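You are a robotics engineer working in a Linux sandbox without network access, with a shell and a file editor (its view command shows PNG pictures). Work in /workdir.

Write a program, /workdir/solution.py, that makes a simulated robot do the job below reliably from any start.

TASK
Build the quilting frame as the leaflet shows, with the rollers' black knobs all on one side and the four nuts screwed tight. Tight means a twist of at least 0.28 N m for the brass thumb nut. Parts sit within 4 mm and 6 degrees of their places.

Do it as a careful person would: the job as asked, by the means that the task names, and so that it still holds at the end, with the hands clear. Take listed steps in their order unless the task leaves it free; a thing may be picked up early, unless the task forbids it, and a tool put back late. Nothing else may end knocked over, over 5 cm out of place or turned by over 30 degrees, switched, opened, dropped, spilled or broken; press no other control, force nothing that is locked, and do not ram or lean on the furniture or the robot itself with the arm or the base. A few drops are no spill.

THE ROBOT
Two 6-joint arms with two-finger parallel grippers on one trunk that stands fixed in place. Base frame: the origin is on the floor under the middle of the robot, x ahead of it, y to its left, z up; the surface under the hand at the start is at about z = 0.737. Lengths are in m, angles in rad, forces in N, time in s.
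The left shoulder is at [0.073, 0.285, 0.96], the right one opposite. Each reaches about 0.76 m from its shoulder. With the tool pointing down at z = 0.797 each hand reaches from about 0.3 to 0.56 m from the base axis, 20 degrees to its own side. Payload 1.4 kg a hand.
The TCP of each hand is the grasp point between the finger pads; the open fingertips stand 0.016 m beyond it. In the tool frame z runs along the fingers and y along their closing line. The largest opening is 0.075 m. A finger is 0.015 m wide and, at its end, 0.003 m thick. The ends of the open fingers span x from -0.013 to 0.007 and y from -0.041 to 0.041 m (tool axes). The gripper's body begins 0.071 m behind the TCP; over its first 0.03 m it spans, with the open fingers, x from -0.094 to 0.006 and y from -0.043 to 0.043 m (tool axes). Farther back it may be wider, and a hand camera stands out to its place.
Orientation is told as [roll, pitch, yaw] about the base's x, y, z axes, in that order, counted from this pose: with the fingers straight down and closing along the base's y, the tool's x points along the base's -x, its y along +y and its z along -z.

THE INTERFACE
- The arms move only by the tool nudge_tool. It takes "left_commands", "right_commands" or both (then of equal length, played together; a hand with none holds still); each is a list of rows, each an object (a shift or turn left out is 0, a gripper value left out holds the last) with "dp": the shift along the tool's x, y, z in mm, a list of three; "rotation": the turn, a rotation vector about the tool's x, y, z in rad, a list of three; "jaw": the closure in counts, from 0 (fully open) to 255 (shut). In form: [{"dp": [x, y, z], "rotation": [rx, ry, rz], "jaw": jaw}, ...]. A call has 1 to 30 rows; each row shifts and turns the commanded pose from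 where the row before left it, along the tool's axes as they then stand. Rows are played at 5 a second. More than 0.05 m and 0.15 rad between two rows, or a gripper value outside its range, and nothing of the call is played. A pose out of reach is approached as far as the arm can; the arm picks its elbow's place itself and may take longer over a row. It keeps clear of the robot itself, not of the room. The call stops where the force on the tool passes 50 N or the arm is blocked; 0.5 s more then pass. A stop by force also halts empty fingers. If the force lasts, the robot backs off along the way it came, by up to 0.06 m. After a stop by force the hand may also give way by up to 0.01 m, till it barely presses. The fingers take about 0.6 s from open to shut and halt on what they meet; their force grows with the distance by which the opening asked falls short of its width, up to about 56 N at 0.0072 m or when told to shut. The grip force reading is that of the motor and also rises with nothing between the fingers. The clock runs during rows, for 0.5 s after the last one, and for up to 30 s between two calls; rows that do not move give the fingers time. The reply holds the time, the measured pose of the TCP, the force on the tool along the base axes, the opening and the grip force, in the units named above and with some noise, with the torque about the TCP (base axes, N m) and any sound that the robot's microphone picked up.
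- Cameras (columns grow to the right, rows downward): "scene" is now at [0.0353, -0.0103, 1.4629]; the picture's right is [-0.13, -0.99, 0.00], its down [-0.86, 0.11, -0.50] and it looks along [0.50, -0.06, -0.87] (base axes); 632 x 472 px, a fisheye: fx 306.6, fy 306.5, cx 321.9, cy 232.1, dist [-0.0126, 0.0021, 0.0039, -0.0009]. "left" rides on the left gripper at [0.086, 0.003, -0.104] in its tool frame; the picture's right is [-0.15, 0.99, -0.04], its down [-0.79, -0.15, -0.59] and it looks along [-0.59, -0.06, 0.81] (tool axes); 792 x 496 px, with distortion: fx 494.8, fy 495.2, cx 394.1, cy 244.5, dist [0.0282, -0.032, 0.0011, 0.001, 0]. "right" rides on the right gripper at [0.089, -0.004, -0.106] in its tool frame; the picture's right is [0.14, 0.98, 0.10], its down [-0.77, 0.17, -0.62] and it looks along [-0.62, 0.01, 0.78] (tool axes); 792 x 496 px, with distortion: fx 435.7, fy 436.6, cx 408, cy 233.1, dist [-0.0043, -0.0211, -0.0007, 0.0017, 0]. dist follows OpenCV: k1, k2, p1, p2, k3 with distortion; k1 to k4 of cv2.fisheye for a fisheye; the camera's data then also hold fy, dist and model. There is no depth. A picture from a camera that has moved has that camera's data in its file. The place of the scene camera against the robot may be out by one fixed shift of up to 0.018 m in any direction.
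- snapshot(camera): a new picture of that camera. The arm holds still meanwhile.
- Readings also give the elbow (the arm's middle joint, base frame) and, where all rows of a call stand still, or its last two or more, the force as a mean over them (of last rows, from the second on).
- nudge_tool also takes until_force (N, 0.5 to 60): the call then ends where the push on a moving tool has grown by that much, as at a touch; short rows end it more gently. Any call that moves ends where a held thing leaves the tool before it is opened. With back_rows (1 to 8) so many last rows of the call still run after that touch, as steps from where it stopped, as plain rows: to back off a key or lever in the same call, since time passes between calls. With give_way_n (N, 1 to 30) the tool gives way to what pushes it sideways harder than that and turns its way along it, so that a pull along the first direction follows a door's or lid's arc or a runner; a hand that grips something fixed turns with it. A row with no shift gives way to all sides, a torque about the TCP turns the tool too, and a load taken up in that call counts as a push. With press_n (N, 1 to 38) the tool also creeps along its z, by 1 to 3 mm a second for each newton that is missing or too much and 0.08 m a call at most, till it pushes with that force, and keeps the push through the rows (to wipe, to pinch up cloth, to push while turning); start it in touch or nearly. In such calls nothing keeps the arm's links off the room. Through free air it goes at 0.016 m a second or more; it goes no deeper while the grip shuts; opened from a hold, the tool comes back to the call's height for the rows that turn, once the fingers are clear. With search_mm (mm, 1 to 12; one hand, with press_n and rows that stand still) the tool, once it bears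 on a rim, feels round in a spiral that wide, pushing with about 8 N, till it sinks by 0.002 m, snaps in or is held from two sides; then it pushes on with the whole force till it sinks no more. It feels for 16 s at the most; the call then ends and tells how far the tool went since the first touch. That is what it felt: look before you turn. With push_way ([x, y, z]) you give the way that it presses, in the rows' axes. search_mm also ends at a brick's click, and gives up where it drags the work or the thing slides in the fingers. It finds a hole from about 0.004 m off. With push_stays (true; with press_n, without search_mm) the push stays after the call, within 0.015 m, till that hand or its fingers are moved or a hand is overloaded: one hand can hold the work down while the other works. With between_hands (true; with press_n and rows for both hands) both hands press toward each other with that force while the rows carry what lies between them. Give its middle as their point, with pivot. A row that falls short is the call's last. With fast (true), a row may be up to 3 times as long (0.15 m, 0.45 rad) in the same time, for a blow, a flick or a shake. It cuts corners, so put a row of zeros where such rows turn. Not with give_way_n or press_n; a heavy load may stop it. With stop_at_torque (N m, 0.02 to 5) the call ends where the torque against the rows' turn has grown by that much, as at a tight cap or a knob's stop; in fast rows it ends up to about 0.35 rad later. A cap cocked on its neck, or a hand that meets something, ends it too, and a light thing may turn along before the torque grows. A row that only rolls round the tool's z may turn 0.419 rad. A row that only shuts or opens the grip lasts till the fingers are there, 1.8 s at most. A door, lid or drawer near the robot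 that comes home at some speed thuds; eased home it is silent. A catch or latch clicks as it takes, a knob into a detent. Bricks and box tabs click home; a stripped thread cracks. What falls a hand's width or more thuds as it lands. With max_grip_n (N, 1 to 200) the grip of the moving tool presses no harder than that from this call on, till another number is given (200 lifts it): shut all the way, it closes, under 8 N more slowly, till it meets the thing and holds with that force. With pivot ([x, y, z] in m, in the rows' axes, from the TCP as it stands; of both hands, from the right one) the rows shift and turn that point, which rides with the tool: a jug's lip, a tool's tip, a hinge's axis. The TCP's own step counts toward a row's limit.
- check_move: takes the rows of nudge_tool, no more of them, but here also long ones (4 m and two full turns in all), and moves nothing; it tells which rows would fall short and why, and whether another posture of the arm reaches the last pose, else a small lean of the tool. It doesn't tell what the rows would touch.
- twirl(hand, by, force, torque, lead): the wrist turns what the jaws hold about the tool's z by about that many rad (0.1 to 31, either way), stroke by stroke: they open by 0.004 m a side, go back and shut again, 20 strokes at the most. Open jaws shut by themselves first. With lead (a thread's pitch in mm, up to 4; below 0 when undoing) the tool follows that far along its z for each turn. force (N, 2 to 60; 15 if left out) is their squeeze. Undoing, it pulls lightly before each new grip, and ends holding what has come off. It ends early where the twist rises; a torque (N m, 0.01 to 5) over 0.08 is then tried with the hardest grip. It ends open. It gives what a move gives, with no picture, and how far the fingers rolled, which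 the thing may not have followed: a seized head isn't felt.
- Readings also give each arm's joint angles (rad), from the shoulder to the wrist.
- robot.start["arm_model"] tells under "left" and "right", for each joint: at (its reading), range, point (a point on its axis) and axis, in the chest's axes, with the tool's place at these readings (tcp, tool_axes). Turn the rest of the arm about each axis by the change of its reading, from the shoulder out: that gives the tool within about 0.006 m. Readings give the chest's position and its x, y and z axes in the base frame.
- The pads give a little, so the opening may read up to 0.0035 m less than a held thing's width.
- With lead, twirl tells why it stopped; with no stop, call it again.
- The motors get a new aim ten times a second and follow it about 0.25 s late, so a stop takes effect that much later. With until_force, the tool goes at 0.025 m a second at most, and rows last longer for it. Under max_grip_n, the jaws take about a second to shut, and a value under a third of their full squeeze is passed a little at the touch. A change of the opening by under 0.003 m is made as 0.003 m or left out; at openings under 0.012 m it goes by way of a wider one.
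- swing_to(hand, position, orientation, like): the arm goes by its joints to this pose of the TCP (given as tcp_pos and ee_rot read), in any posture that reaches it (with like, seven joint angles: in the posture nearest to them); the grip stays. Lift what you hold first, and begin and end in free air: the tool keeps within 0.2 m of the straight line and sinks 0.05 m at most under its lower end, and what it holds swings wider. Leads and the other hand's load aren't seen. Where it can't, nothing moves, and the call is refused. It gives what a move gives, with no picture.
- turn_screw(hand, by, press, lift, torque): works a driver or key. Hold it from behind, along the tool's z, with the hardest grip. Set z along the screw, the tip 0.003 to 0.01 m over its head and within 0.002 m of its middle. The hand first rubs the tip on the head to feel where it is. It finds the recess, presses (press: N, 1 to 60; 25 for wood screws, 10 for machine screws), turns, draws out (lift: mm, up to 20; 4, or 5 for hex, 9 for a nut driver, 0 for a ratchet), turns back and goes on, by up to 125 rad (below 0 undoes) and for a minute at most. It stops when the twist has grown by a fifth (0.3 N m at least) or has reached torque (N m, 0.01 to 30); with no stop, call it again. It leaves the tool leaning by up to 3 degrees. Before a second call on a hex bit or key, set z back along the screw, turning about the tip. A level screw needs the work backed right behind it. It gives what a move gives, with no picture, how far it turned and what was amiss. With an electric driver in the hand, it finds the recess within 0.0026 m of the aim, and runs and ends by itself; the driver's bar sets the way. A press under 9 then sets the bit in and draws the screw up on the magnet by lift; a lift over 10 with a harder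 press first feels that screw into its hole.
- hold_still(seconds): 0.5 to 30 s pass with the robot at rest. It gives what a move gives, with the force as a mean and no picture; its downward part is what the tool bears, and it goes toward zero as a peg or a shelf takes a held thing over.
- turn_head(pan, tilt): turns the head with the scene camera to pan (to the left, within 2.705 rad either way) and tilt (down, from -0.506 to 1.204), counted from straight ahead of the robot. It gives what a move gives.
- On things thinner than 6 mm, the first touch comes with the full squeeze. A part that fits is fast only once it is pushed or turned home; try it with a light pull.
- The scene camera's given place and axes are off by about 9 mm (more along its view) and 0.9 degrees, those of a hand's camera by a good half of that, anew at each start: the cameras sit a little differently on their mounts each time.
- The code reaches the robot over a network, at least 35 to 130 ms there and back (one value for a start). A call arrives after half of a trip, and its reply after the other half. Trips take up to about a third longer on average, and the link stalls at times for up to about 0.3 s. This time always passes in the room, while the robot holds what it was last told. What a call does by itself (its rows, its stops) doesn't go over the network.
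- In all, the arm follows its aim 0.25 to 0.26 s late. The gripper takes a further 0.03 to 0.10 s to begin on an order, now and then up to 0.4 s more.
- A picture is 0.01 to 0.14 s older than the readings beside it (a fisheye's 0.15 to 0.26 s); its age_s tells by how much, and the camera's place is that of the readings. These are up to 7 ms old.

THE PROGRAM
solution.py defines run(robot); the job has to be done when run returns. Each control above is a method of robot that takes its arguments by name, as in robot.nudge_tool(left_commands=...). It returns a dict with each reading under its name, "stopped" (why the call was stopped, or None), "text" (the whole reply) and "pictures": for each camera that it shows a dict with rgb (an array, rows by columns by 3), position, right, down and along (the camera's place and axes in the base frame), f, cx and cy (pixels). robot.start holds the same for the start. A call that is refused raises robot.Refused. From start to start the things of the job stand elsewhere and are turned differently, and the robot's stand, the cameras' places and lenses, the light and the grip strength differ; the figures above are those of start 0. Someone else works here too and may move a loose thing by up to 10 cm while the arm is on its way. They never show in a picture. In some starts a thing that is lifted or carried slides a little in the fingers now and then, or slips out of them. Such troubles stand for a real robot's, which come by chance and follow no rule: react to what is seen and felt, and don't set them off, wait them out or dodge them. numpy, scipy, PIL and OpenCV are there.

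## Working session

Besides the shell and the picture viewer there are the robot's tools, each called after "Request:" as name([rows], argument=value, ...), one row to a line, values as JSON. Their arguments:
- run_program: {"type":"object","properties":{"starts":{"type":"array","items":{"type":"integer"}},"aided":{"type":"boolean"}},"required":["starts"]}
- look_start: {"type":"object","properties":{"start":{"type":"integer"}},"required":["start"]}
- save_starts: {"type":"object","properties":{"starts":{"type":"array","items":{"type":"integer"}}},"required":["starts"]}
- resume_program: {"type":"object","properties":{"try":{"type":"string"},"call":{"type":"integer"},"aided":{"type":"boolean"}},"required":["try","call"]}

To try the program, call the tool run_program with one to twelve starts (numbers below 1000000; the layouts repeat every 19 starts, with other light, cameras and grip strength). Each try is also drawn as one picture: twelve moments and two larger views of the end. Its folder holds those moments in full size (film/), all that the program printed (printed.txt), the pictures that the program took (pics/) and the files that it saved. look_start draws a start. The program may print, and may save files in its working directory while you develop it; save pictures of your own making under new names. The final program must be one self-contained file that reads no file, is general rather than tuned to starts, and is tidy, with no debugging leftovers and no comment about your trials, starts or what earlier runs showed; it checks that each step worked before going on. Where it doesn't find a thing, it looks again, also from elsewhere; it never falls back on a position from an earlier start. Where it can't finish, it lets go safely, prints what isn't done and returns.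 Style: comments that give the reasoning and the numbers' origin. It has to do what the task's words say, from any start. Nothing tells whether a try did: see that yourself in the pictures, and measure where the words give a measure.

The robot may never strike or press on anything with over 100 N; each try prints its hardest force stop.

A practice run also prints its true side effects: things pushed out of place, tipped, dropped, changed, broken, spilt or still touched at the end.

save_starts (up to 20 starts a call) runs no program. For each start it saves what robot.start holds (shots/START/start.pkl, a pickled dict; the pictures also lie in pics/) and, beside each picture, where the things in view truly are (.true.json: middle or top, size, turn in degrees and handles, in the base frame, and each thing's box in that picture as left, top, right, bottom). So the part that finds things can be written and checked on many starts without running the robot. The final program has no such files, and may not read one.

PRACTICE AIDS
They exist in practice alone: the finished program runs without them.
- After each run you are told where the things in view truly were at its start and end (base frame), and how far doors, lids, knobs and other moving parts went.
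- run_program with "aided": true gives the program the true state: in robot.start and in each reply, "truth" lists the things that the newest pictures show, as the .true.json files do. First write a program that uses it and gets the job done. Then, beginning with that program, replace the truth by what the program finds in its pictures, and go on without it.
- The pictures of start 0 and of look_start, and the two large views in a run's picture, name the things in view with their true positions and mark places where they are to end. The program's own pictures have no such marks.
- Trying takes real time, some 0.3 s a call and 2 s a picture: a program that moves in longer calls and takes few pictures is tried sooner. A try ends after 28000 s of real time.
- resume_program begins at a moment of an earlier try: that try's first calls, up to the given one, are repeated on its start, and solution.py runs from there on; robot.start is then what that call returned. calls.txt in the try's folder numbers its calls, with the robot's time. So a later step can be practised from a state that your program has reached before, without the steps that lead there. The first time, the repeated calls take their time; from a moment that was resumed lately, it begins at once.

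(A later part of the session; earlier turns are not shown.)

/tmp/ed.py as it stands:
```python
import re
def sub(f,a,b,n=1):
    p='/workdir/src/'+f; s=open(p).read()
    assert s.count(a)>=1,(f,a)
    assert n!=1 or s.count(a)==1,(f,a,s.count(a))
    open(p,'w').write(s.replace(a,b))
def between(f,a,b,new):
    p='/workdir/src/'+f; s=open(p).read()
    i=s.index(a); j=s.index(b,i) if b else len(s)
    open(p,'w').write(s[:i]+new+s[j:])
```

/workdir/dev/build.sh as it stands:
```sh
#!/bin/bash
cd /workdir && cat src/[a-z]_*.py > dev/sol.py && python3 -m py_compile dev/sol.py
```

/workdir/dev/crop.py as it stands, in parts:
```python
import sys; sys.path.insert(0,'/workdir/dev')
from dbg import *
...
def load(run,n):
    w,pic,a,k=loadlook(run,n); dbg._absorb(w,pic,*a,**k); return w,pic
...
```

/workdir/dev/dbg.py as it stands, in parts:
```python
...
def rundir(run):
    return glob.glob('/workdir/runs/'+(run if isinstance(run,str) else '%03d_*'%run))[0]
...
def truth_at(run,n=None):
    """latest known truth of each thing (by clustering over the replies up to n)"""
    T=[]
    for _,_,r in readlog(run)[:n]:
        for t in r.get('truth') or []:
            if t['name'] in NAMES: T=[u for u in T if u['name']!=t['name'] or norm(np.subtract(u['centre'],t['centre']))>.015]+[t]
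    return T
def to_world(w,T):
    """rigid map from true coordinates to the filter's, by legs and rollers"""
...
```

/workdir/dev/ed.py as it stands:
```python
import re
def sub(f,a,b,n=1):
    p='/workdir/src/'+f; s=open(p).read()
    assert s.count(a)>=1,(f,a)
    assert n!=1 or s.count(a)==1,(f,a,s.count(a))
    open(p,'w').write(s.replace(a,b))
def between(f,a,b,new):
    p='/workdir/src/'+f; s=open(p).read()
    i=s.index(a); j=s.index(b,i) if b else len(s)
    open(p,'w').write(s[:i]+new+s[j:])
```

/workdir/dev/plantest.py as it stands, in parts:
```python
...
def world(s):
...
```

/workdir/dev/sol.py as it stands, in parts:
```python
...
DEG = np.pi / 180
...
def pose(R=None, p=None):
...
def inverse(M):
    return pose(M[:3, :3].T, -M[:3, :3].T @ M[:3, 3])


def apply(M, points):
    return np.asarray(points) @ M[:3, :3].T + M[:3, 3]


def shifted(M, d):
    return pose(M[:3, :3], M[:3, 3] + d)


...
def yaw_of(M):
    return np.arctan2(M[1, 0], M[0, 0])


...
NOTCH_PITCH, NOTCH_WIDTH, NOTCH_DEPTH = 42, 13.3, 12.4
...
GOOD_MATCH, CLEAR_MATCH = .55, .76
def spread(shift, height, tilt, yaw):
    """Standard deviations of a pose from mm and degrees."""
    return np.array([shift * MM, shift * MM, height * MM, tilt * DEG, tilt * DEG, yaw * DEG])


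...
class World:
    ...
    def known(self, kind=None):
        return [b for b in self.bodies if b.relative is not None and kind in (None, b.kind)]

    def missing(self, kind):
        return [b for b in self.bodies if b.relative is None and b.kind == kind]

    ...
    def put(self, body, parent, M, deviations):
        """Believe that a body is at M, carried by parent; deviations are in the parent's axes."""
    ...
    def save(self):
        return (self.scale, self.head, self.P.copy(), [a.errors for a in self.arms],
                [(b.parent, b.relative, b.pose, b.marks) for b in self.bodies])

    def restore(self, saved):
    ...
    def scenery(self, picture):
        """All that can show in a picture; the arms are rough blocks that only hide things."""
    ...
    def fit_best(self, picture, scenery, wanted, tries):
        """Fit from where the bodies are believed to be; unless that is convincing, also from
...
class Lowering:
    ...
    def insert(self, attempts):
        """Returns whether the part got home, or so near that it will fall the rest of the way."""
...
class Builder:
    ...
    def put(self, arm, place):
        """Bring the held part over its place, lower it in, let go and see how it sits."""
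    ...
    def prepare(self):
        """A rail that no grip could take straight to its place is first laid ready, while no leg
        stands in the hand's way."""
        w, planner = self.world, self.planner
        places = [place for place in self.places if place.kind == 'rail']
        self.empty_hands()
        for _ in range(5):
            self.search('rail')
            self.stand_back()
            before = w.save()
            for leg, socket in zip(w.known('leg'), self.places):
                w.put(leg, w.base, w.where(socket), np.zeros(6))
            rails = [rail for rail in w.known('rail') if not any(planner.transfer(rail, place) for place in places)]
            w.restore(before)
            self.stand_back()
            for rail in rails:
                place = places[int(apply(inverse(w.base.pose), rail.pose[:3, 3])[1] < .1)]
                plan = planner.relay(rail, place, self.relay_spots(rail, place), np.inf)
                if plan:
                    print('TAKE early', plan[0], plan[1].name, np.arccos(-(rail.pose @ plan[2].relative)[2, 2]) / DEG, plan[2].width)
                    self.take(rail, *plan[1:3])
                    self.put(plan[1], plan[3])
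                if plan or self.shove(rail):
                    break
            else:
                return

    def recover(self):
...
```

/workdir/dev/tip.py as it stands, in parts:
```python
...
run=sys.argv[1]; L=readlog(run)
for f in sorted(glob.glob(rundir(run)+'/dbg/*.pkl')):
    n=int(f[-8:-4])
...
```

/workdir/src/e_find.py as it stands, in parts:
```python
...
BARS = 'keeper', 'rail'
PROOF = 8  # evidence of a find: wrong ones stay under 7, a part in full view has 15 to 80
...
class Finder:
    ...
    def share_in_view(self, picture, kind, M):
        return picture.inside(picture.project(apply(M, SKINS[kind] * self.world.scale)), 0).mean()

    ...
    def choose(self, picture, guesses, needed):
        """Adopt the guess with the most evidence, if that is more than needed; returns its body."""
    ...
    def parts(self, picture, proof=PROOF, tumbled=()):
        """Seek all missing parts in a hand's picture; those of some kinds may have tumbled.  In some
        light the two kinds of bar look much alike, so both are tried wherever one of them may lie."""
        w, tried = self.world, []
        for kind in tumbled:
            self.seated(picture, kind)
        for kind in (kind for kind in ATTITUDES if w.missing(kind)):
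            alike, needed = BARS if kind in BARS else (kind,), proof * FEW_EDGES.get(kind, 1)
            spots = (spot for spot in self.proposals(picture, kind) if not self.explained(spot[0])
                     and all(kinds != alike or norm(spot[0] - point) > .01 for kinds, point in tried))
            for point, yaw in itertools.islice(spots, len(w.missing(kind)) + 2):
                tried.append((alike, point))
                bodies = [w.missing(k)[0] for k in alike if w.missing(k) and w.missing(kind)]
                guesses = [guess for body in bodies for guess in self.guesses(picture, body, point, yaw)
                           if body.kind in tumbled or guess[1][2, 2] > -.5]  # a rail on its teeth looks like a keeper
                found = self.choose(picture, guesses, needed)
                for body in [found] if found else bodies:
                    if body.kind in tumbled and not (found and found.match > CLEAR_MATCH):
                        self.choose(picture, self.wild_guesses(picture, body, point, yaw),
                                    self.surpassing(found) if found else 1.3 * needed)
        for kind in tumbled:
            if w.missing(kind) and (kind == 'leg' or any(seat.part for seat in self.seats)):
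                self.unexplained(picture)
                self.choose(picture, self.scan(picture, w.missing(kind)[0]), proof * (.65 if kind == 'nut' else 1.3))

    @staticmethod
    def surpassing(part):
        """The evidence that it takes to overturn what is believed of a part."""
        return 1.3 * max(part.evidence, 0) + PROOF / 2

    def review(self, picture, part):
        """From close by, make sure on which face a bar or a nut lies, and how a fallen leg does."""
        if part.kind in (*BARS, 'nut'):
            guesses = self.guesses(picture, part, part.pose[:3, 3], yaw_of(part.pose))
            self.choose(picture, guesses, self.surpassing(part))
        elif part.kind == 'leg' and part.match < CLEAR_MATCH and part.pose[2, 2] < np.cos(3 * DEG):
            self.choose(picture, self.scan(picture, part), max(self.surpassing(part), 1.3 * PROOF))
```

View /tmp/m.png

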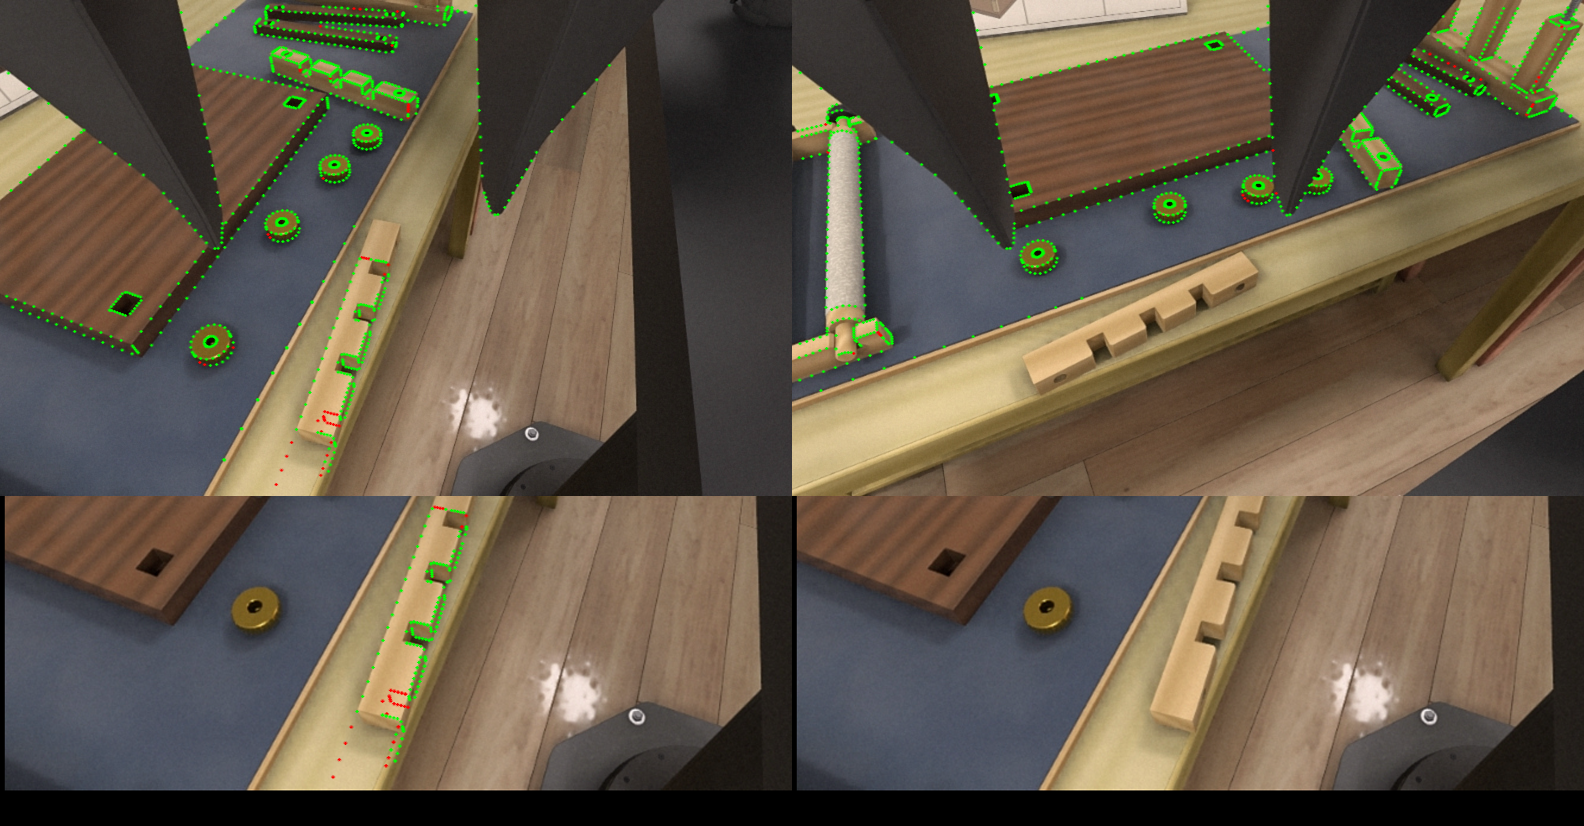

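```bash
cd /workdir && cat > /tmp/e.py <<'EOF'
import sys; sys.path.insert(0,'/workdir/dev')
from ed import *
sub('e_find.py','''        w, tried = self.world, []
        for kind in tumbled:
            self.seated''','''        w, tried, rails = self.world, [], self.world.missing('rail')
        for kind in tumbled:
            self.seated''')
sub('e_find.py','''
    @staticmethod
    def surpassing(part):''','''        for rail in rails:
            self.realign(picture, rail)

    def realign(self, picture, rail):
        """Two of a rail's three notches also fit if it is believed one notch too far along."""
        if rail.parent and rail.match < CLEAR_MATCH:
            poses = [shifted(rail.pose, k * NOTCH_PITCH * self.world.mm * rail.pose[:3, 0]) for k in (-1, 1)]
            deviations = np.sqrt(np.diag(self.world.P)[rail.slot]) + spread(2, 0, 0, 1)
            self.choose(picture, [(rail, M, deviations) for M in poses], rail.evidence + PROOF / 2)

    @staticmethod
    def surpassing(part):''')
sub('e_find.py','''        if part.kind in (*BARS, 'nut'):
            guesses = self.guesses(''','''        if part.kind == 'rail':
            self.realign(picture, part)
        if part.kind in (*BARS, 'nut'):
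            guesses = self.guesses(''')
EOF
python3 /tmp/e.py && dev/build.sh && cat > /tmp/a.py <<'EOF'
import sys; sys.path.insert(0,'/workdir/dev')
from crop import *
w,pic=load('040_start347',39); F=w.builder.finder; b=w.missing('rail')[0]
F.parts(pic)
print(b.pose[:3,3]*1000,yaw_of(b.pose)/DEG,np.arccos(b.pose[2,2])/DEG,b.marks,np.diag(w.P)[b.slot])
# what do true rails and their aliases score?
R=[]
for d in sorted(glob.glob('/workdir/runs/0[34][09]*')):
    run=os.path.basename(d)
    if int(run[:3])<39: continue
    for f in sorted(glob.glob(d+'/dbg/*.pkl'))[6:]:
        w,pic=load(run,int(f[-8:-4]))
        for b in w.known('rail'):
            if pic.arm and w.builder.finder.share_in_view(pic,'rail',b.pose)>.9 and b.evidence>8:
                s=w.save(); m=b.marks; al=[]
                for k in (-1,1):
                    w.put(b,b.parent,shifted(b.pose,k*42*w.mm*b.pose[:3,0]),spread(2,.5,0,1)); w.fit_best(pic,w.scenery(pic),[b],2); al.append(b.marks); w.restore(s)
                a=max(al,key=lambda x:x[2]); R.append((m[0],m[2],a[0],a[2]))
                if a[0]>.72 or a[2]>m[2]: print(run,f[-8:-4],np.round(R[-1],2).tolist())
R=np.array(R); np.set_printoptions(precision=2); print(len(R),np.percentile(R,[0,5,50,95,100],axis=0))
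EOF
python3 /tmp/a.py | tail -30
```

```text
         try rail [0.302, -0.096, 0.759] [0.13, 76.75, -79.56] False
         try rail [0.302, -0.098, 0.757] [0.19, 36.0, -34.74] False
         try rail [0.302, -0.098, 0.757] [0.14, 33.9, -37.97] False
         try rail [0.304, -0.064, 0.759] [0.1, 78.75, -60.11] False
         try rail [0.304, -0.066, 0.757] [0.14, 32.4, -35.16] False
         try rail [0.304, -0.066, 0.757] [0.13, 32.85, -40.14] False
         try rail [0.332, 0.076, 0.759] [0.09, 87.4, -77.55] True
         try rail [0.332, 0.075, 0.757] [0.47, 34.2, -8.18] True
         try rail [0.332, 0.075, 0.757] [0.65, 39.9, 29.64] True
         try rail [0.345, 0.046, 0.757] [0.82, 48.15, 58.45] True
         try rail [0.341, 0.127, 0.757] [0.51, 35.1, 11.51] True
[344.6  45.4 757.3] 92.6494422965601 90.0 (np.float64(0.8171229496819531), np.float64(48.14999999999999), np.float64(58.44802974580019)) [0. 0. 0. 0. 0. 0.]
33 [[  0.77   8.5    0.   -27.01]
 [  0.82  12.52   0.1  -23.67]
 [  0.87  49.82   0.43  -1.83]
 [  0.89  64.96   0.63  17.71]
 [  0.89  65.26   0.71  24.68]]
```

Request:
run_program(starts=[361,362,365,366,367,369,370,377,384,385,386,388], aided=true)

```text
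start 361: the program ran to its end; ended at 97 s after 37 calls; force stops 0; side effects: none; picture: runs/041_start361/film.png
truly, at the start (base frame, m): frame leg middle [0.249, -0.373, 0.814], turned 86.0 degrees; frame leg middle [0.316, -0.377, 0.814], turned 86.0 degrees; frame leg middle [0.382, -0.381, 0.814], turned 86.0 degrees; frame leg middle [0.448, -0.385, 0.814], turned 86.0 degrees; notched rail middle [0.416, 0.18, 0.758], turned 169.0 degrees; notched rail middle [0.461, -0.455, 0.748], turned 6.0 degrees; quilt roller middle [0.396, 0.37, 0.763], turned -4.0 degrees; quilt roller middle [0.392, 0.314, 0.763], turned -4.0 degrees; quilt roller middle [0.388, 0.257, 0.763], turned -4.0 degrees; keeper bar middle [0.396, -0.304, 0.752], turned 173.0 degrees; keeper bar middle [0.214, -0.274, 0.752], turned 89.0 degrees; brass thumb nut middle [0.271, 0.118, 0.753], turned -53.0 degrees; brass thumb nut middle [0.269, 0.058, 0.753], turned 61.0 degrees; brass thumb nut middle [0.267, -0.017, 0.753], turned 53.0 degrees; brass thumb nut middle [0.258, -0.114, 0.753], turned -17.0 degrees; project board middle [0.372, -0.005, 0.753], turned -94.0 degrees
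truly, at the end (base frame, m): frame leg middle [0.249, -0.373, 0.814], turned 86.0 degrees; frame leg middle [0.316, -0.377, 0.814], turned 86.0 degrees; frame leg middle [0.382, -0.381, 0.814], turned 86.0 degrees; frame leg middle [0.448, -0.385, 0.814], turned 86.0 degrees; notched rail middle [0.416, 0.18, 0.758], turned 169.0 degrees; notched rail middle [0.461, -0.455, 0.748], turned 6.0 degrees; quilt roller middle [0.392, 0.314, 0.763], turned -4.0 degrees; quilt roller middle [0.388, 0.257, 0.763], turned -4.0 degrees; keeper bar middle [0.396, -0.304, 0.752], turned 173.0 degrees; keeper bar middle [0.214, -0.274, 0.752], turned 89.0 degrees; brass thumb nut middle [0.271, 0.118, 0.753], turned -53.0 degrees; brass thumb nut middle [0.269, 0.058, 0.753], turned 61.0 degrees; brass thumb nut middle [0.267, -0.017, 0.753], turned 53.0 degrees
! survey 34 missing [] []
real 84 s, cpu 14 s

start 362: the program ran to its end; ended at 65 s after 24 calls; force stops 0; side effects: none; picture: runs/041_start362/film.png
truly, at the start (base frame, m): frame leg middle [0.441, -0.342, 0.809], turned -87.0 degrees; frame leg middle [0.509, -0.341, 0.809], turned 91.0 degrees; frame leg middle [0.578, -0.34, 0.809], turned 91.0 degrees; frame leg middle [0.646, -0.339, 0.809], turned 91.0 degrees; notched rail middle [0.477, 0.266, 0.752], turned 170.0 degrees; notched rail middle [0.722, -0.29, 0.742], turned 90.0 degrees; quilt roller middle [0.534, 0.434, 0.757], turned 1.0 degrees; quilt roller middle [0.534, 0.375, 0.757], turned 1.0 degrees; quilt roller middle [0.535, 0.316, 0.757], turned 1.0 degrees; keeper bar middle [0.448, -0.197, 0.746], turned 174.0 degrees; keeper bar middle [0.496, -0.295, 0.746], turned 176.0 degrees; brass thumb nut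 middle [0.422, 0.128, 0.747], turned 94.0 degrees; brass thumb nut middle [0.402, 0.09, 0.747], turned -103.0 degrees; brass thumb nut middle [0.428, -0.026, 0.747], turned -177.0 degrees; brass thumb nut middle [0.401, -0.063, 0.747], turned -74.0 degrees; project board middle [0.539, 0.046, 0.747], turned -89.0 degrees
truly, at the end (base frame, m): frame leg middle [0.441, -0.342, 0.809], turned -87.0 degrees; frame leg middle [0.509, -0.341, 0.809], turned 91.0 degrees; frame leg middle [0.578, -0.34, 0.809], turned 91.0 degrees; frame leg middle [0.646, -0.339, 0.809], turned 91.0 degrees; notched rail middle [0.477, 0.266, 0.752], turned 170.0 degrees; notched rail middle [0.722, -0.29, 0.742], turned 90.0 degrees; quilt roller middle [0.534, 0.434, 0.757], turned 1.0 degrees; quilt roller middle [0.534, 0.375, 0.757], turned 1.0 degrees; quilt roller middle [0.535, 0.316, 0.757], turned 1.0 degrees; keeper bar middle [0.496, -0.295, 0.746], turned 176.0 degrees
! survey 21 missing [] []
real 66 s, cpu 14 s

start 365: the program ran to its end; ended at 76 s after 30 calls; force stops 0; side effects: none; picture: runs/041_start365/film.png
truly, at the start (base frame, m): frame leg middle [0.473, -0.389, 0.819], turned 95.0 degrees; frame leg middle [0.539, -0.383, 0.819], turned 95.0 degrees; frame leg middle [0.669, -0.373, 0.819], turned 95.0 degrees; notched rail middle [0.527, 0.178, 0.764], turned -165.0 degrees; notched rail middle [0.703, -0.038, 0.755], turned -85.0 degrees; quilt roller middle [0.511, 0.357, 0.77], turned 5.0 degrees; quilt roller middle [0.516, 0.301, 0.77], turned 5.0 degrees; quilt roller middle [0.52, 0.245, 0.77], turned 5.0 degrees; keeper bar middle [0.451, -0.298, 0.758], turned 174.0 degrees; keeper bar middle [0.625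, -0.319, 0.758], turned 14.0 degrees; brass thumb nut middle [0.444, 0.072, 0.759], turned -146.0 degrees; brass thumb nut middle [0.437, -0.005, 0.759], turned 36.0 degrees; brass thumb nut middle [0.448, -0.049, 0.759], turned 68.0 degrees; brass thumb nut middle [0.453, -0.086, 0.759], turned -52.0 degrees; project board middle [0.541, -0.012, 0.759], turned -85.0 degrees; frame base middle [0.574, -0.01, 0.762], turned -85.0 degrees
truly, at the end (base frame, m): frame leg middle [0.473, -0.389, 0.819], turned 95.0 degrees; frame leg middle [0.539, -0.383, 0.819], turned 95.0 degrees; frame leg middle [0.604, -0.378, 0.819], turned 95.0 degrees; frame leg middle [0.669, -0.373, 0.819], turned 95.0 degrees; notched rail middle [0.527, 0.178, 0.764], turned -165.0 degrees; notched rail middle [0.703, -0.038, 0.755], turned -85.0 degrees; quilt roller middle [0.511, 0.357, 0.77], turned 5.0 degrees; quilt roller middle [0.516, 0.301, 0.77], turned 5.0 degrees; quilt roller middle [0.52, 0.245, 0.77], turned 5.0 degrees; keeper bar middle [0.451, -0.298, 0.758], turned 174.0 degrees; keeper bar middle [0.625, -0.319, 0.758], turned 14.0 degrees; brass thumb nut middle [0.444, 0.072, 0.759], turned -146.0 degrees; brass thumb nut middle [0.437, -0.005, 0.759], turned 36.0 degrees; brass thumb nut middle [0.448, -0.049, 0.759], turned 68.0 degrees; brass thumb nut middle [0.453, -0.086, 0.759], turned -52.0 degrees
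! survey 27 missing [] []
real 74 s, cpu 19 s

start 366: the program ran to its end; ended at 73 s after 28 calls; force stops 0; side effects: none; picture: runs/041_start366/film.png
truly, at the start (base frame, m): frame leg middle [0.391, -0.415, 0.824], turned -91.0 degrees; frame leg middle [0.459, -0.42, 0.824], turned 85.0 degrees; frame leg middle [0.526, -0.426, 0.824], turned 85.0 degrees; frame leg middle [0.593, -0.431, 0.824], turned 85.0 degrees; notched rail middle [0.342, 0.043, 0.756], turned 92.0 degrees; notched rail middle [0.446, -0.225, 0.768], turned -16.0 degrees; quilt roller middle [0.554, 0.337, 0.773], turned -5.0 degrees; quilt roller middle [0.55, 0.28, 0.773], turned -5.0 degrees; quilt roller middle [0.545, 0.222, 0.773], turned -5.0 degrees; keeper bar middle [0.503, -0.325, 0.762], turned 0.0 degrees; keeper bar middle [0.509, -0.377, 0.762], turned -173.0 degrees; brass thumb nut middle [0.427, 0.095, 0.763], turned -129.0 degrees; brass thumb nut middle [0.425, -0.019, 0.763], turned -15.0 degrees; brass thumb nut middle [0.407, -0.096, 0.763], turned 125.0 degrees; brass thumb nut middle [0.393, -0.147, 0.763], turned -16.0 degrees
truly, at the end (base frame, m): frame leg middle [0.391, -0.415, 0.824], turned -91.0 degrees; frame leg middle [0.459, -0.42, 0.824], turned 85.0 degrees; frame leg middle [0.526, -0.426, 0.824], turned 85.0 degrees; frame leg middle [0.593, -0.431, 0.824], turned 85.0 degrees; notched rail middle [0.342, 0.043, 0.756], turned 92.0 degrees; notched rail middle [0.446, -0.225, 0.768], turned -16.0 degrees; quilt roller middle [0.55, 0.28, 0.773], turned -5.0 degrees; quilt roller middle [0.545, 0.222, 0.773], turned -5.0 degrees; keeper bar middle [0.503, -0.325, 0.762], turned 0.0 degrees; keeper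 bar middle [0.509, -0.377, 0.762], turned -173.0 degrees; brass thumb nut middle [0.427, 0.095, 0.763], turned -129.0 degrees; brass thumb nut middle [0.425, -0.019, 0.763], turned -15.0 degrees; brass thumb nut middle [0.407, -0.096, 0.763], turned 125.0 degrees; brass thumb nut middle [0.393, -0.147, 0.763], turned -16.0 degrees
! survey 25 missing [] []
real 75 s, cpu 16 s

start 367: the program ran to its end; ended at 87 s after 32 calls; force stops 0; side effects: none; picture: runs/041_start367/film.png
truly, at the start (base frame, m): frame leg middle [0.38, -0.323, 0.812], turned 90.0 degrees; frame leg middle [0.448, -0.323, 0.812], turned 90.0 degrees; frame leg middle [0.515, -0.324, 0.812], turned 90.0 degrees; frame leg middle [0.583, -0.324, 0.812], turned 90.0 degrees; notched rail middle [0.477, 0.259, 0.755], turned -178.0 degrees; notched rail middle [0.316, 0.026, 0.746], turned -92.0 degrees; quilt roller middle [0.485, 0.438, 0.761], turned 0.0 degrees; quilt roller middle [0.485, 0.381, 0.761], turned 0.0 degrees; quilt roller middle [0.485, 0.323, 0.761], turned 0.0 degrees; keeper bar middle [0.518, -0.179, 0.75], turned -172.0 degrees; keeper bar middle [0.493, -0.274, 0.75], turned -180.0 degrees; brass thumb nut middle [0.348, 0.17, 0.751], turned 1.0 degrees; brass thumb nut middle [0.369, 0.12, 0.751], turned 64.0 degrees; brass thumb nut middle [0.374, 0.019, 0.751], turned -76.0 degrees; brass thumb nut middle [0.381, -0.042, 0.751], turned -154.0 degrees; project board middle [0.483, 0.057, 0.751], turned -90.0 degrees
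truly, at the end (base frame, m): frame leg middle [0.38, -0.323, 0.812], turned 90.0 degrees; frame leg middle [0.448, -0.323, 0.812], turned 90.0 degrees; frame leg middle [0.515, -0.324, 0.812], turned 90.0 degrees; frame leg middle [0.583, -0.324, 0.812], turned 90.0 degrees; notched rail middle [0.477, 0.259, 0.755], turned -178.0 degrees; notched rail middle [0.316, 0.026, 0.746], turned -92.0 degrees; quilt roller middle [0.485, 0.381, 0.761], turned 0.0 degrees; quilt roller middle [0.485, 0.323, 0.761], turned 0.0 degrees; keeper bar middle [0.518, -0.179, 0.75], turned -172.0 degrees; keeper bar middle [0.493, -0.274, 0.75], turned -180.0 degrees; brass thumb nut middle [0.348, 0.17, 0.751], turned 1.0 degrees; brass thumb nut middle [0.369, 0.12, 0.751], turned 64.0 degrees; brass thumb nut middle [0.374, 0.019, 0.751], turned -76.0 degrees
! survey 29 missing [] []
real 85 s, cpu 18 s

start 369: the program ran to its end; ended at 67 s after 26 calls; force stops 0; side effects: none; picture: runs/041_start369/film.png
truly, at the start (base frame, m): frame leg middle [0.391, -0.404, 0.824], turned 88.0 degrees; frame leg middle [0.459, -0.406, 0.824], turned 88.0 degrees; frame leg middle [0.527, -0.408, 0.824], turned 88.0 degrees; frame leg middle [0.595, -0.41, 0.824], turned 88.0 degrees; notched rail middle [0.518, 0.173, 0.767], turned 175.0 degrees; notched rail middle [0.534, -0.485, 0.755], turned -7.0 degrees; quilt roller middle [0.513, 0.36, 0.773], turned -2.0 degrees; quilt roller middle [0.512, 0.302, 0.773], turned -2.0 degrees; quilt roller middle [0.51, 0.244, 0.773], turned -2.0 degrees; keeper bar middle [0.507, -0.294, 0.761], turned 152.0 degrees; keeper bar middle [0.443, -0.337, 0.761], turned -12.0 degrees; brass thumb nut middle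 [0.387, 0.093, 0.762], turned 82.0 degrees; brass thumb nut middle [0.383, -0.015, 0.762], turned -26.0 degrees; brass thumb nut middle [0.381, -0.068, 0.762], turned -170.0 degrees; brass thumb nut middle [0.397, -0.132, 0.762], turned -85.0 degrees
truly, at the end (base frame, m): frame leg middle [0.391, -0.404, 0.824], turned 88.0 degrees; frame leg middle [0.459, -0.406, 0.824], turned 88.0 degrees; frame leg middle [0.527, -0.408, 0.824], turned 88.0 degrees; frame leg middle [0.595, -0.41, 0.824], turned 88.0 degrees; notched rail middle [0.518, 0.173, 0.767], turned 175.0 degrees; notched rail middle [0.534, -0.485, 0.755], turned -7.0 degrees; quilt roller middle [0.513, 0.36, 0.773], turned -2.0 degrees; quilt roller middle [0.512, 0.302, 0.773], turned -2.0 degrees; quilt roller middle [0.51, 0.244, 0.773], turned -2.0 degrees; keeper bar middle [0.507, -0.294, 0.761], turned 152.0 degrees; keeper bar middle [0.443, -0.337, 0.761], turned -12.0 degrees; brass thumb nut middle [0.387, 0.093, 0.762], turned 82.0 degrees; brass thumb nut middle [0.383, -0.015, 0.762], turned -26.0 degrees; brass thumb nut middle [0.381, -0.068, 0.762], turned -170.0 degrees; brass thumb nut middle [0.397, -0.132, 0.762], turned -85.0 degrees
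! survey 23 missing [] ['no keeper']
real 58 s, cpu 15 s

start 370: the program ran to its end; ended at 148 s after 59 calls; force stops 0; side effects: none; picture: runs/041_start370/film.png
truly, at the start (base frame, m): frame leg middle [0.39, -0.275, 0.824], turned 87.0 degrees; frame leg middle [0.456, -0.278, 0.824], turned 87.0 degrees; frame leg middle [0.522, -0.281, 0.824], turned -89.0 degrees; frame leg middle [0.589, -0.284, 0.824], turned 87.0 degrees; notched rail middle [0.389, 0.323, 0.768], turned -11.0 degrees; notched rail middle [0.506, -0.12, 0.768], turned -16.0 degrees; quilt roller middle [0.526, 0.469, 0.774], turned -3.0 degrees; quilt roller middle [0.523, 0.412, 0.774], turned -3.0 degrees; quilt roller middle [0.52, 0.355, 0.774], turned -3.0 degrees; keeper bar middle [0.585, -0.19, 0.763], turned 20.0 degrees; keeper bar middle [0.575, -0.333, 0.757], turned 175.0 degrees; brass thumb nut middle [0.396, 0.189, 0.764], turned 78.0 degrees; brass thumb nut middle [0.408, 0.137, 0.764], turned 136.0 degrees; brass thumb nut middle [0.411, 0.065, 0.764], turned -166.0 degrees; brass thumb nut middle [0.396, 0.013, 0.764], turned -67.0 degrees; project board middle [0.507, 0.094, 0.764], turned -93.0 degrees
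truly, at the end (base frame, m): frame leg middle [0.39, -0.275, 0.824], turned 87.0 degrees; frame leg middle [0.456, -0.278, 0.824], turned 87.0 degrees; frame leg middle [0.522, -0.281, 0.824], turned -89.0 degrees; notched rail middle [0.389, 0.323, 0.768], turned -11.0 degrees; quilt roller middle [0.526, 0.469, 0.774], turned -3.0 degrees; quilt roller middle [0.523, 0.412, 0.774], turned -3.0 degrees; quilt roller middle [0.52, 0.355, 0.774], turned -3.0 degrees; keeper bar middle [0.575, -0.333, 0.757], turned 175.0 degrees; brass thumb nut middle [0.411, 0.065, 0.764], turned -166.0 degrees
! survey 47 missing ['keeper'] ['no rail', 'no keeper']
! search 56 missing [] ['no rail']
real 124 s, cpu 40 s

start 377: the program ran to its end; ended at 102 s after 34 calls; force stops 0; side effects: none; picture: runs/041_start377/film.png
truly, at the start (base frame, m): frame leg middle [0.305, -0.287, 0.824], turned 92.0 degrees; frame leg middle [0.374, -0.285, 0.824], turned 177.0 degrees; frame leg middle [0.443, -0.283, 0.824], turned 92.0 degrees; frame leg middle [0.512, -0.281, 0.824], turned -86.0 degrees; notched rail middle [0.406, 0.311, 0.766], turned -7.0 degrees; notched rail middle [0.224, 0.063, 0.762], turned 102.0 degrees; quilt roller middle [0.387, 0.494, 0.772], turned 2.0 degrees; quilt roller middle [0.389, 0.435, 0.772], turned 2.0 degrees; quilt roller middle [0.391, 0.376, 0.772], turned 2.0 degrees; keeper bar middle [0.288, -0.138, 0.76], turned 87.0 degrees; keeper bar middle [0.466, -0.191, 0.76], turned 31.0 degrees; brass thumb nut middle [0.28, 0.215, 0.761], turned 86.0 degrees; brass thumb nut middle [0.296, 0.133, 0.761], turned -63.0 degrees; brass thumb nut middle [0.294, 0.079, 0.761], turned 80.0 degrees; brass thumb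 nut middle [0.288, -0.021, 0.761], turned -90.0 degrees; project board middle [0.398, 0.104, 0.761], turned -88.0 degrees
truly, at the end (base frame, m): frame leg middle [0.305, -0.287, 0.824], turned 92.0 degrees; frame leg middle [0.374, -0.285, 0.824], turned 177.0 degrees; frame leg middle [0.443, -0.283, 0.824], turned 92.0 degrees; frame leg middle [0.512, -0.281, 0.824], turned -86.0 degrees; notched rail middle [0.224, 0.063, 0.762], turned 102.0 degrees; keeper bar middle [0.288, -0.138, 0.76], turned 87.0 degrees; keeper bar middle [0.466, -0.191, 0.76], turned 31.0 degrees; brass thumb nut middle [0.28, 0.215, 0.761], turned 86.0 degrees; brass thumb nut middle [0.296, 0.133, 0.761], turned -63.0 degrees; brass thumb nut middle [0.294, 0.079, 0.761], turned 80.0 degrees; brass thumb nut middle [0.288, -0.021, 0.761], turned -90.0 degrees
! survey 31 missing [] []
real 101 s, cpu 21 s

start 384: the program ran to its end; ended at 77 s after 30 calls; force stops 0; side effects: none; picture: runs/041_start384/film.png
truly, at the start (base frame, m): frame leg middle [0.473, -0.389, 0.819], turned 95.0 degrees; frame leg middle [0.669, -0.373, 0.819], turned 95.0 degrees; notched rail middle [0.527, 0.178, 0.764], turned -165.0 degrees; notched rail middle [0.703, -0.038, 0.755], turned -85.0 degrees; quilt roller middle [0.511, 0.357, 0.77], turned 5.0 degrees; quilt roller middle [0.516, 0.301, 0.77], turned 5.0 degrees; quilt roller middle [0.52, 0.245, 0.77], turned 5.0 degrees; keeper bar middle [0.451, -0.298, 0.758], turned 174.0 degrees; keeper bar middle [0.625, -0.319, 0.758], turned 14.0 degrees; brass thumb nut middle [0.444, 0.072, 0.759], turned -146.0 degrees; brass thumb nut middle [0.437, -0.005, 0.759], turned 36.0 degrees; brass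 thumb nut middle [0.448, -0.049, 0.759], turned 68.0 degrees; brass thumb nut middle [0.453, -0.086, 0.759], turned -52.0 degrees; project board middle [0.541, -0.012, 0.759], turned -85.0 degrees
truly, at the end (base frame, m): frame leg middle [0.473, -0.389, 0.819], turned 95.0 degrees; frame leg middle [0.539, -0.383, 0.819], turned 95.0 degrees; frame leg middle [0.604, -0.378, 0.819], turned 95.0 degrees; frame leg middle [0.669, -0.373, 0.819], turned 95.0 degrees; notched rail middle [0.527, 0.178, 0.764], turned -165.0 degrees; notched rail middle [0.703, -0.038, 0.755], turned -85.0 degrees; quilt roller middle [0.511, 0.357, 0.77], turned 5.0 degrees; quilt roller middle [0.516, 0.301, 0.77], turned 5.0 degrees; quilt roller middle [0.52, 0.245, 0.77], turned 5.0 degrees; keeper bar middle [0.451, -0.298, 0.758], turned 174.0 degrees; keeper bar middle [0.625, -0.319, 0.758], turned 14.0 degrees; brass thumb nut middle [0.444, 0.072, 0.759], turned -146.0 degrees; brass thumb nut middle [0.437, -0.005, 0.759], turned 36.0 degrees; brass thumb nut middle [0.448, -0.049, 0.759], turned 68.0 degrees; brass thumb nut middle [0.453, -0.086, 0.759], turned -52.0 degrees
! survey 27 missing [] []
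real 78 s, cpu 18 s

start 385: the program ran to its end; ended at 101 s after 37 calls; force stops 0; side effects: none; picture: runs/041_start385/film.png
truly, at the start (base frame, m): frame leg middle [0.391, -0.415, 0.824], turned -91.0 degrees; frame leg middle [0.459, -0.42, 0.824], turned 85.0 degrees; frame leg middle [0.526, -0.426, 0.824], turned 85.0 degrees; frame leg middle [0.593, -0.431, 0.824], turned 85.0 degrees; notched rail middle [0.339, 0.043, 0.756], turned 96.0 degrees; notched rail middle [0.446, -0.225, 0.768], turned -16.0 degrees; quilt roller middle [0.554, 0.337, 0.773], turned -5.0 degrees; quilt roller middle [0.55, 0.28, 0.773], turned -5.0 degrees; quilt roller middle [0.545, 0.222, 0.773], turned -5.0 degrees; keeper bar middle [0.503, -0.325, 0.762], turned 0.0 degrees; keeper bar middle [0.509, -0.377, 0.762], turned -173.0 degrees; brass thumb nut middle [0.427, 0.095, 0.763], turned -129.0 degrees; brass thumb nut middle [0.425, -0.019, 0.763], turned -15.0 degrees; brass thumb nut middle [0.407, -0.096, 0.763], turned 125.0 degrees; brass thumb nut middle [0.393, -0.147, 0.763], turned -16.0 degrees
truly, at the end (base frame, m): frame leg middle [0.391, -0.415, 0.824], turned -91.0 degrees; frame leg middle [0.459, -0.42, 0.824], turned 85.0 degrees; frame leg middle [0.526, -0.426, 0.824], turned 85.0 degrees; frame leg middle [0.593, -0.431, 0.824], turned 85.0 degrees; notched rail middle [0.339, 0.043, 0.756], turned 96.0 degrees; notched rail middle [0.446, -0.225, 0.768], turned -16.0 degrees; quilt roller middle [0.554, 0.337, 0.773], turned -5.0 degrees; quilt roller middle [0.55, 0.28, 0.773], turned -5.0 degrees; quilt roller middle [0.545, 0.222, 0.773], turned -5.0 degrees; keeper bar middle [0.503, -0.325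, 0.762], turned 0.0 degrees; keeper bar middle [0.509, -0.377, 0.762], turned -173.0 degrees; brass thumb nut middle [0.427, 0.095, 0.763], turned -129.0 degrees; brass thumb nut middle [0.425, -0.019, 0.763], turned -15.0 degrees; brass thumb nut middle [0.407, -0.096, 0.763], turned 125.0 degrees
! survey 34 missing [] []
real 83 s, cpu 21 s

start 386: the program ran to its end; ended at 82 s after 30 calls; force stops 0; side effects: none; picture: runs/041_start386/film.png
truly, at the start (base frame, m): frame leg middle [0.38, -0.323, 0.812], turned 90.0 degrees; frame leg middle [0.448, -0.323, 0.812], turned 90.0 degrees; frame leg middle [0.515, -0.324, 0.812], turned 90.0 degrees; frame leg middle [0.583, -0.324, 0.812], turned 90.0 degrees; notched rail middle [0.477, 0.259, 0.755], turned -178.0 degrees; notched rail middle [0.31, 0.026, 0.746], turned -93.0 degrees; quilt roller middle [0.485, 0.438, 0.761], turned 0.0 degrees; quilt roller middle [0.485, 0.381, 0.761], turned 0.0 degrees; quilt roller middle [0.485, 0.323, 0.761], turned 0.0 degrees; keeper bar middle [0.518, -0.179, 0.75], turned -172.0 degrees; keeper bar middle [0.493, -0.274, 0.75], turned -180.0 degrees; brass thumb nut middle [0.348, 0.17, 0.751], turned 1.0 degrees; brass thumb nut middle [0.369, 0.12, 0.751], turned 64.0 degrees; brass thumb nut middle [0.374, 0.019, 0.751], turned -76.0 degrees; brass thumb nut middle [0.381, -0.042, 0.751], turned -154.0 degrees; project board middle [0.483, 0.057, 0.751], turned -90.0 degrees
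truly, at the end (base frame, m): frame leg middle [0.38, -0.323, 0.812], turned 90.0 degrees; frame leg middle [0.448, -0.323, 0.812], turned 90.0 degrees; frame leg middle [0.515, -0.324, 0.812], turned 90.0 degrees; frame leg middle [0.583, -0.324, 0.812], turned 90.0 degrees; notched rail middle [0.477, 0.259, 0.755], turned -178.0 degrees; notched rail middle [0.31, 0.026, 0.746], turned -93.0 degrees; keeper bar middle [0.518, -0.179, 0.75], turned -172.0 degrees; keeper bar middle [0.493, -0.274, 0.75], turned -180.0 degrees; brass thumb nut middle [0.348, 0.17, 0.751], turned 1.0 degrees; brass thumb nut middle [0.369, 0.12, 0.751], turned 64.0 degrees; brass thumb nut middle [0.374, 0.019, 0.751], turned -76.0 degrees; brass thumb nut middle [0.381, -0.042, 0.751], turned -154.0 degrees
! survey 27 missing [] []
real 79 s, cpu 20 s

start 388: the program ran to its end; ended at 77 s after 32 calls; force stops 0; side effects: none; picture: runs/041_start388/film.png
truly, at the start (base frame, m): frame leg middle [0.391, -0.404, 0.824], turned 88.0 degrees; frame leg middle [0.459, -0.406, 0.824], turned 88.0 degrees; frame leg middle [0.527, -0.408, 0.824], turned 88.0 degrees; frame leg middle [0.595, -0.41, 0.824], turned 88.0 degrees; notched rail middle [0.518, 0.173, 0.767], turned 175.0 degrees; notched rail middle [0.535, -0.479, 0.755], turned -10.0 degrees; quilt roller middle [0.513, 0.36, 0.773], turned -2.0 degrees; quilt roller middle [0.512, 0.302, 0.773], turned -2.0 degrees; quilt roller middle [0.51, 0.244, 0.773], turned -2.0 degrees; keeper bar middle [0.507, -0.294, 0.761], turned 152.0 degrees; keeper bar middle [0.443, -0.337, 0.761], turned -12.0 degrees; brass thumb nut middle [0.387, 0.093, 0.762], turned 82.0 degrees; brass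 thumb nut middle [0.383, -0.015, 0.762], turned -26.0 degrees; brass thumb nut middle [0.381, -0.068, 0.762], turned -170.0 degrees; brass thumb nut middle [0.397, -0.132, 0.762], turned -85.0 degrees
truly, at the end (base frame, m): frame leg middle [0.391, -0.404, 0.824], turned 88.0 degrees; frame leg middle [0.459, -0.406, 0.824], turned 88.0 degrees; frame leg middle [0.527, -0.408, 0.824], turned 88.0 degrees; frame leg middle [0.595, -0.41, 0.824], turned 88.0 degrees; notched rail middle [0.518, 0.173, 0.767], turned 175.0 degrees; notched rail middle [0.535, -0.479, 0.755], turned -10.0 degrees; quilt roller middle [0.51, 0.244, 0.773], turned -2.0 degrees; keeper bar middle [0.443, -0.337, 0.761], turned -12.0 degrees; brass thumb nut middle [0.387, 0.093, 0.762], turned 82.0 degrees; brass thumb nut middle [0.383, -0.015, 0.762], turned -26.0 degrees
! survey 29 missing [] []
real 67 s, cpu 16 s
```

```bash
cd /workdir; for s in 369 370; do echo == $s; grep -vE "try.*, -[0-9]+\.[0-9]+\]|try (nut|roller)" runs/041_start$s/log.txt | cut -c1-150 | tail -n +5 | head -26; done; cat > /tmp/a.py <<'EOF'
import sys; sys.path.insert(0,'/workdir/dev')
from crop import *
for run in ('041_start369','041_start370'):
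    n=int(sorted(glob.glob(rundir(run)+'/dbg/*.pkl'))[-1][-8:-4]); w,pic=load(run,n); G=inverse(to_world(w,truth_at(run)))
    for b in w.known('rail')+w.known('keeper'): print(run,b.kind,apply(G,b.pose[:3,3])*1000,round(yaw_of(G@b.pose)/DEG),round(np.arccos(b.pose[2,2])/DEG))
EOF
python3 /tmp/a.py
```

```text
== 369
  look #17 scene cam 0.7mm 0.07deg s=0.9666 f=0.00 (0.2s)  leg2:0.58/34 leg3:0.58/31 leg4:0.61/27 rol10:0.64/82
  look #19 right cam 0.6mm 0.10deg s=0.9665 f=0.87 (0.1s) 
         try rail [0.541, -0.493, 0.755] [0.54, 66.7, 4.23] True
         try rail [0.541, -0.493, 0.755] [0.79, 58.9, 43.53] True
         try keeper [0.507, -0.298, 0.76] [0.88, 114.1, 27.85] True
         try rail [0.529, -0.469, 0.755] [0.79, 58.9, 43.96] True
         try keeper [0.529, -0.19, 0.76] [0.87, 30.75, 4.98] False
         try keeper [0.526, -0.191, 0.764] [0.66, 40.25, 7.44] True
  look #23 left cam 0.9mm 0.20deg s=0.9660 f=0.88 (0.2s) 
         try rail [0.515, 0.172, 0.766] [0.87, 163.3, 54.58] True
         try rail [0.517, 0.172, 0.764] [0.71, 116.6, 21.4] True
         try rail [0.517, 0.172, 0.764] [0.66, 85.15, 14.61] True
! survey 23 missing [] ['no keeper']
== 370
  look #17 scene cam 3.9mm 0.12deg s=0.9477 f=0.00 (0.8s)  boa0:0.63/181 leg2:0.42/35 leg3:0.60/35 leg5:0.56/24
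  look #19 right cam 2.1mm 0.31deg s=0.9453 f=0.86 (0.1s)  boa0:0.85/108[-0.9 -0.3  0.8][ 0.  -0.  -0.1]
         try rail [0.528, -0.111, 0.77] [0.88, 156.7, 56.92] True
         try rail [0.529, -0.11, 0.768] [0.75, 120.2, 11.66] True
         try keeper [0.596, -0.177, 0.764] [0.88, 93.05, 19.44] True
         try keeper [0.593, -0.178, 0.768] [0.75, 47.5, 1.2] True
         try rail [0.591, -0.178, 0.77] [0.66, 187.35, 12.78] False
  look #21 right cam 0.9mm 0.15deg s=0.9443 f=0.87 (0.1s) 
         try keeper [0.586, -0.317, 0.758] [0.74, 71.33, 5.5] True
         try rail [0.586, -0.317, 0.758] [0.5, 41.8, 9.48] False
         try keeper [0.547, -0.315, 0.758] [0.79, 30.91, 3.08] False
         try rail [0.797, 0.044, 0.76] [0.58, 48.55, 22.43] True
         try rail [0.805, 0.015, 0.76] [0.54, 41.8, 11.19] True
  look #25 left cam 0.5mm 0.60deg s=0.9440 f=0.84 (0.1s)  boa0:0.88/118[-1.3  0.2  0.5][ 0.  -0.   0.1]
  look #27 left cam 1.4mm 0.16deg s=0.9437 f=0.87 (0.2s)  rai7:0.30/21
  look #29 left cam 0.6mm 0.05deg s=0.9438 f=0.87 (0.2s)  leg3:0.27/20 rai7:0.28/46
  look #32 scene cam 0.7mm 0.02deg s=0.9438 f=0.00 (1.2s)  boa0:0.63/178 leg2:0.39/35 leg3:0.59/35 leg5:0.56/25 rai7:0.39/47
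  look #34 right cam 0.9mm 0.26deg s=0.9428 f=0.86 (0.2s)  rai7:0.64/13
         try keeper [0.59, -0.322, 0.759] [0.71, 59.58, 3.77] True
         try keeper [0.573, 0.283, 0.765] [0.87, 15.0, 2.53] False
         try keeper [0.569, 0.274, 0.769] [0.81, 13.99, 1.64] False
  look #38 left cam 0.3mm 0.11deg s=0.9430 f=0.86 (0.1s) 
  look #41 scene cam 0.3mm 0.01deg s=0.9430 f=0.00 (1.1s)  boa0:0.63/180 leg2:0.39/36 leg3:0.57/35 leg5:0.55/24 rai7:0.39/46
  look #43 right cam 0.5mm 0.10deg s=0.9431 f=0.87 (0.1s)  rai7:0.60/47
         try keeper [0.581, -0.314, 0.759] [0.74, 71.33, 5.57] True
  look #47 left cam 0.8mm 0.08deg s=0.9435 f=0.80 (0.1s)  nut13:0.00/9
041_start369 rail [ 534.3 -484.4  755.4] 173 90
041_start369 keeper [ 506.4 -293.1  761.4] 152 0
041_start369 keeper [ 525.2 -172.   765.2] 178 90
041_start370 rail [ 506.3 -119.4  768.5] 163 0
041_start370 rail [807.4  38.2 759.7] 80 0
041_start370 keeper [ 584.8 -190.3  762.6] 19 0
```

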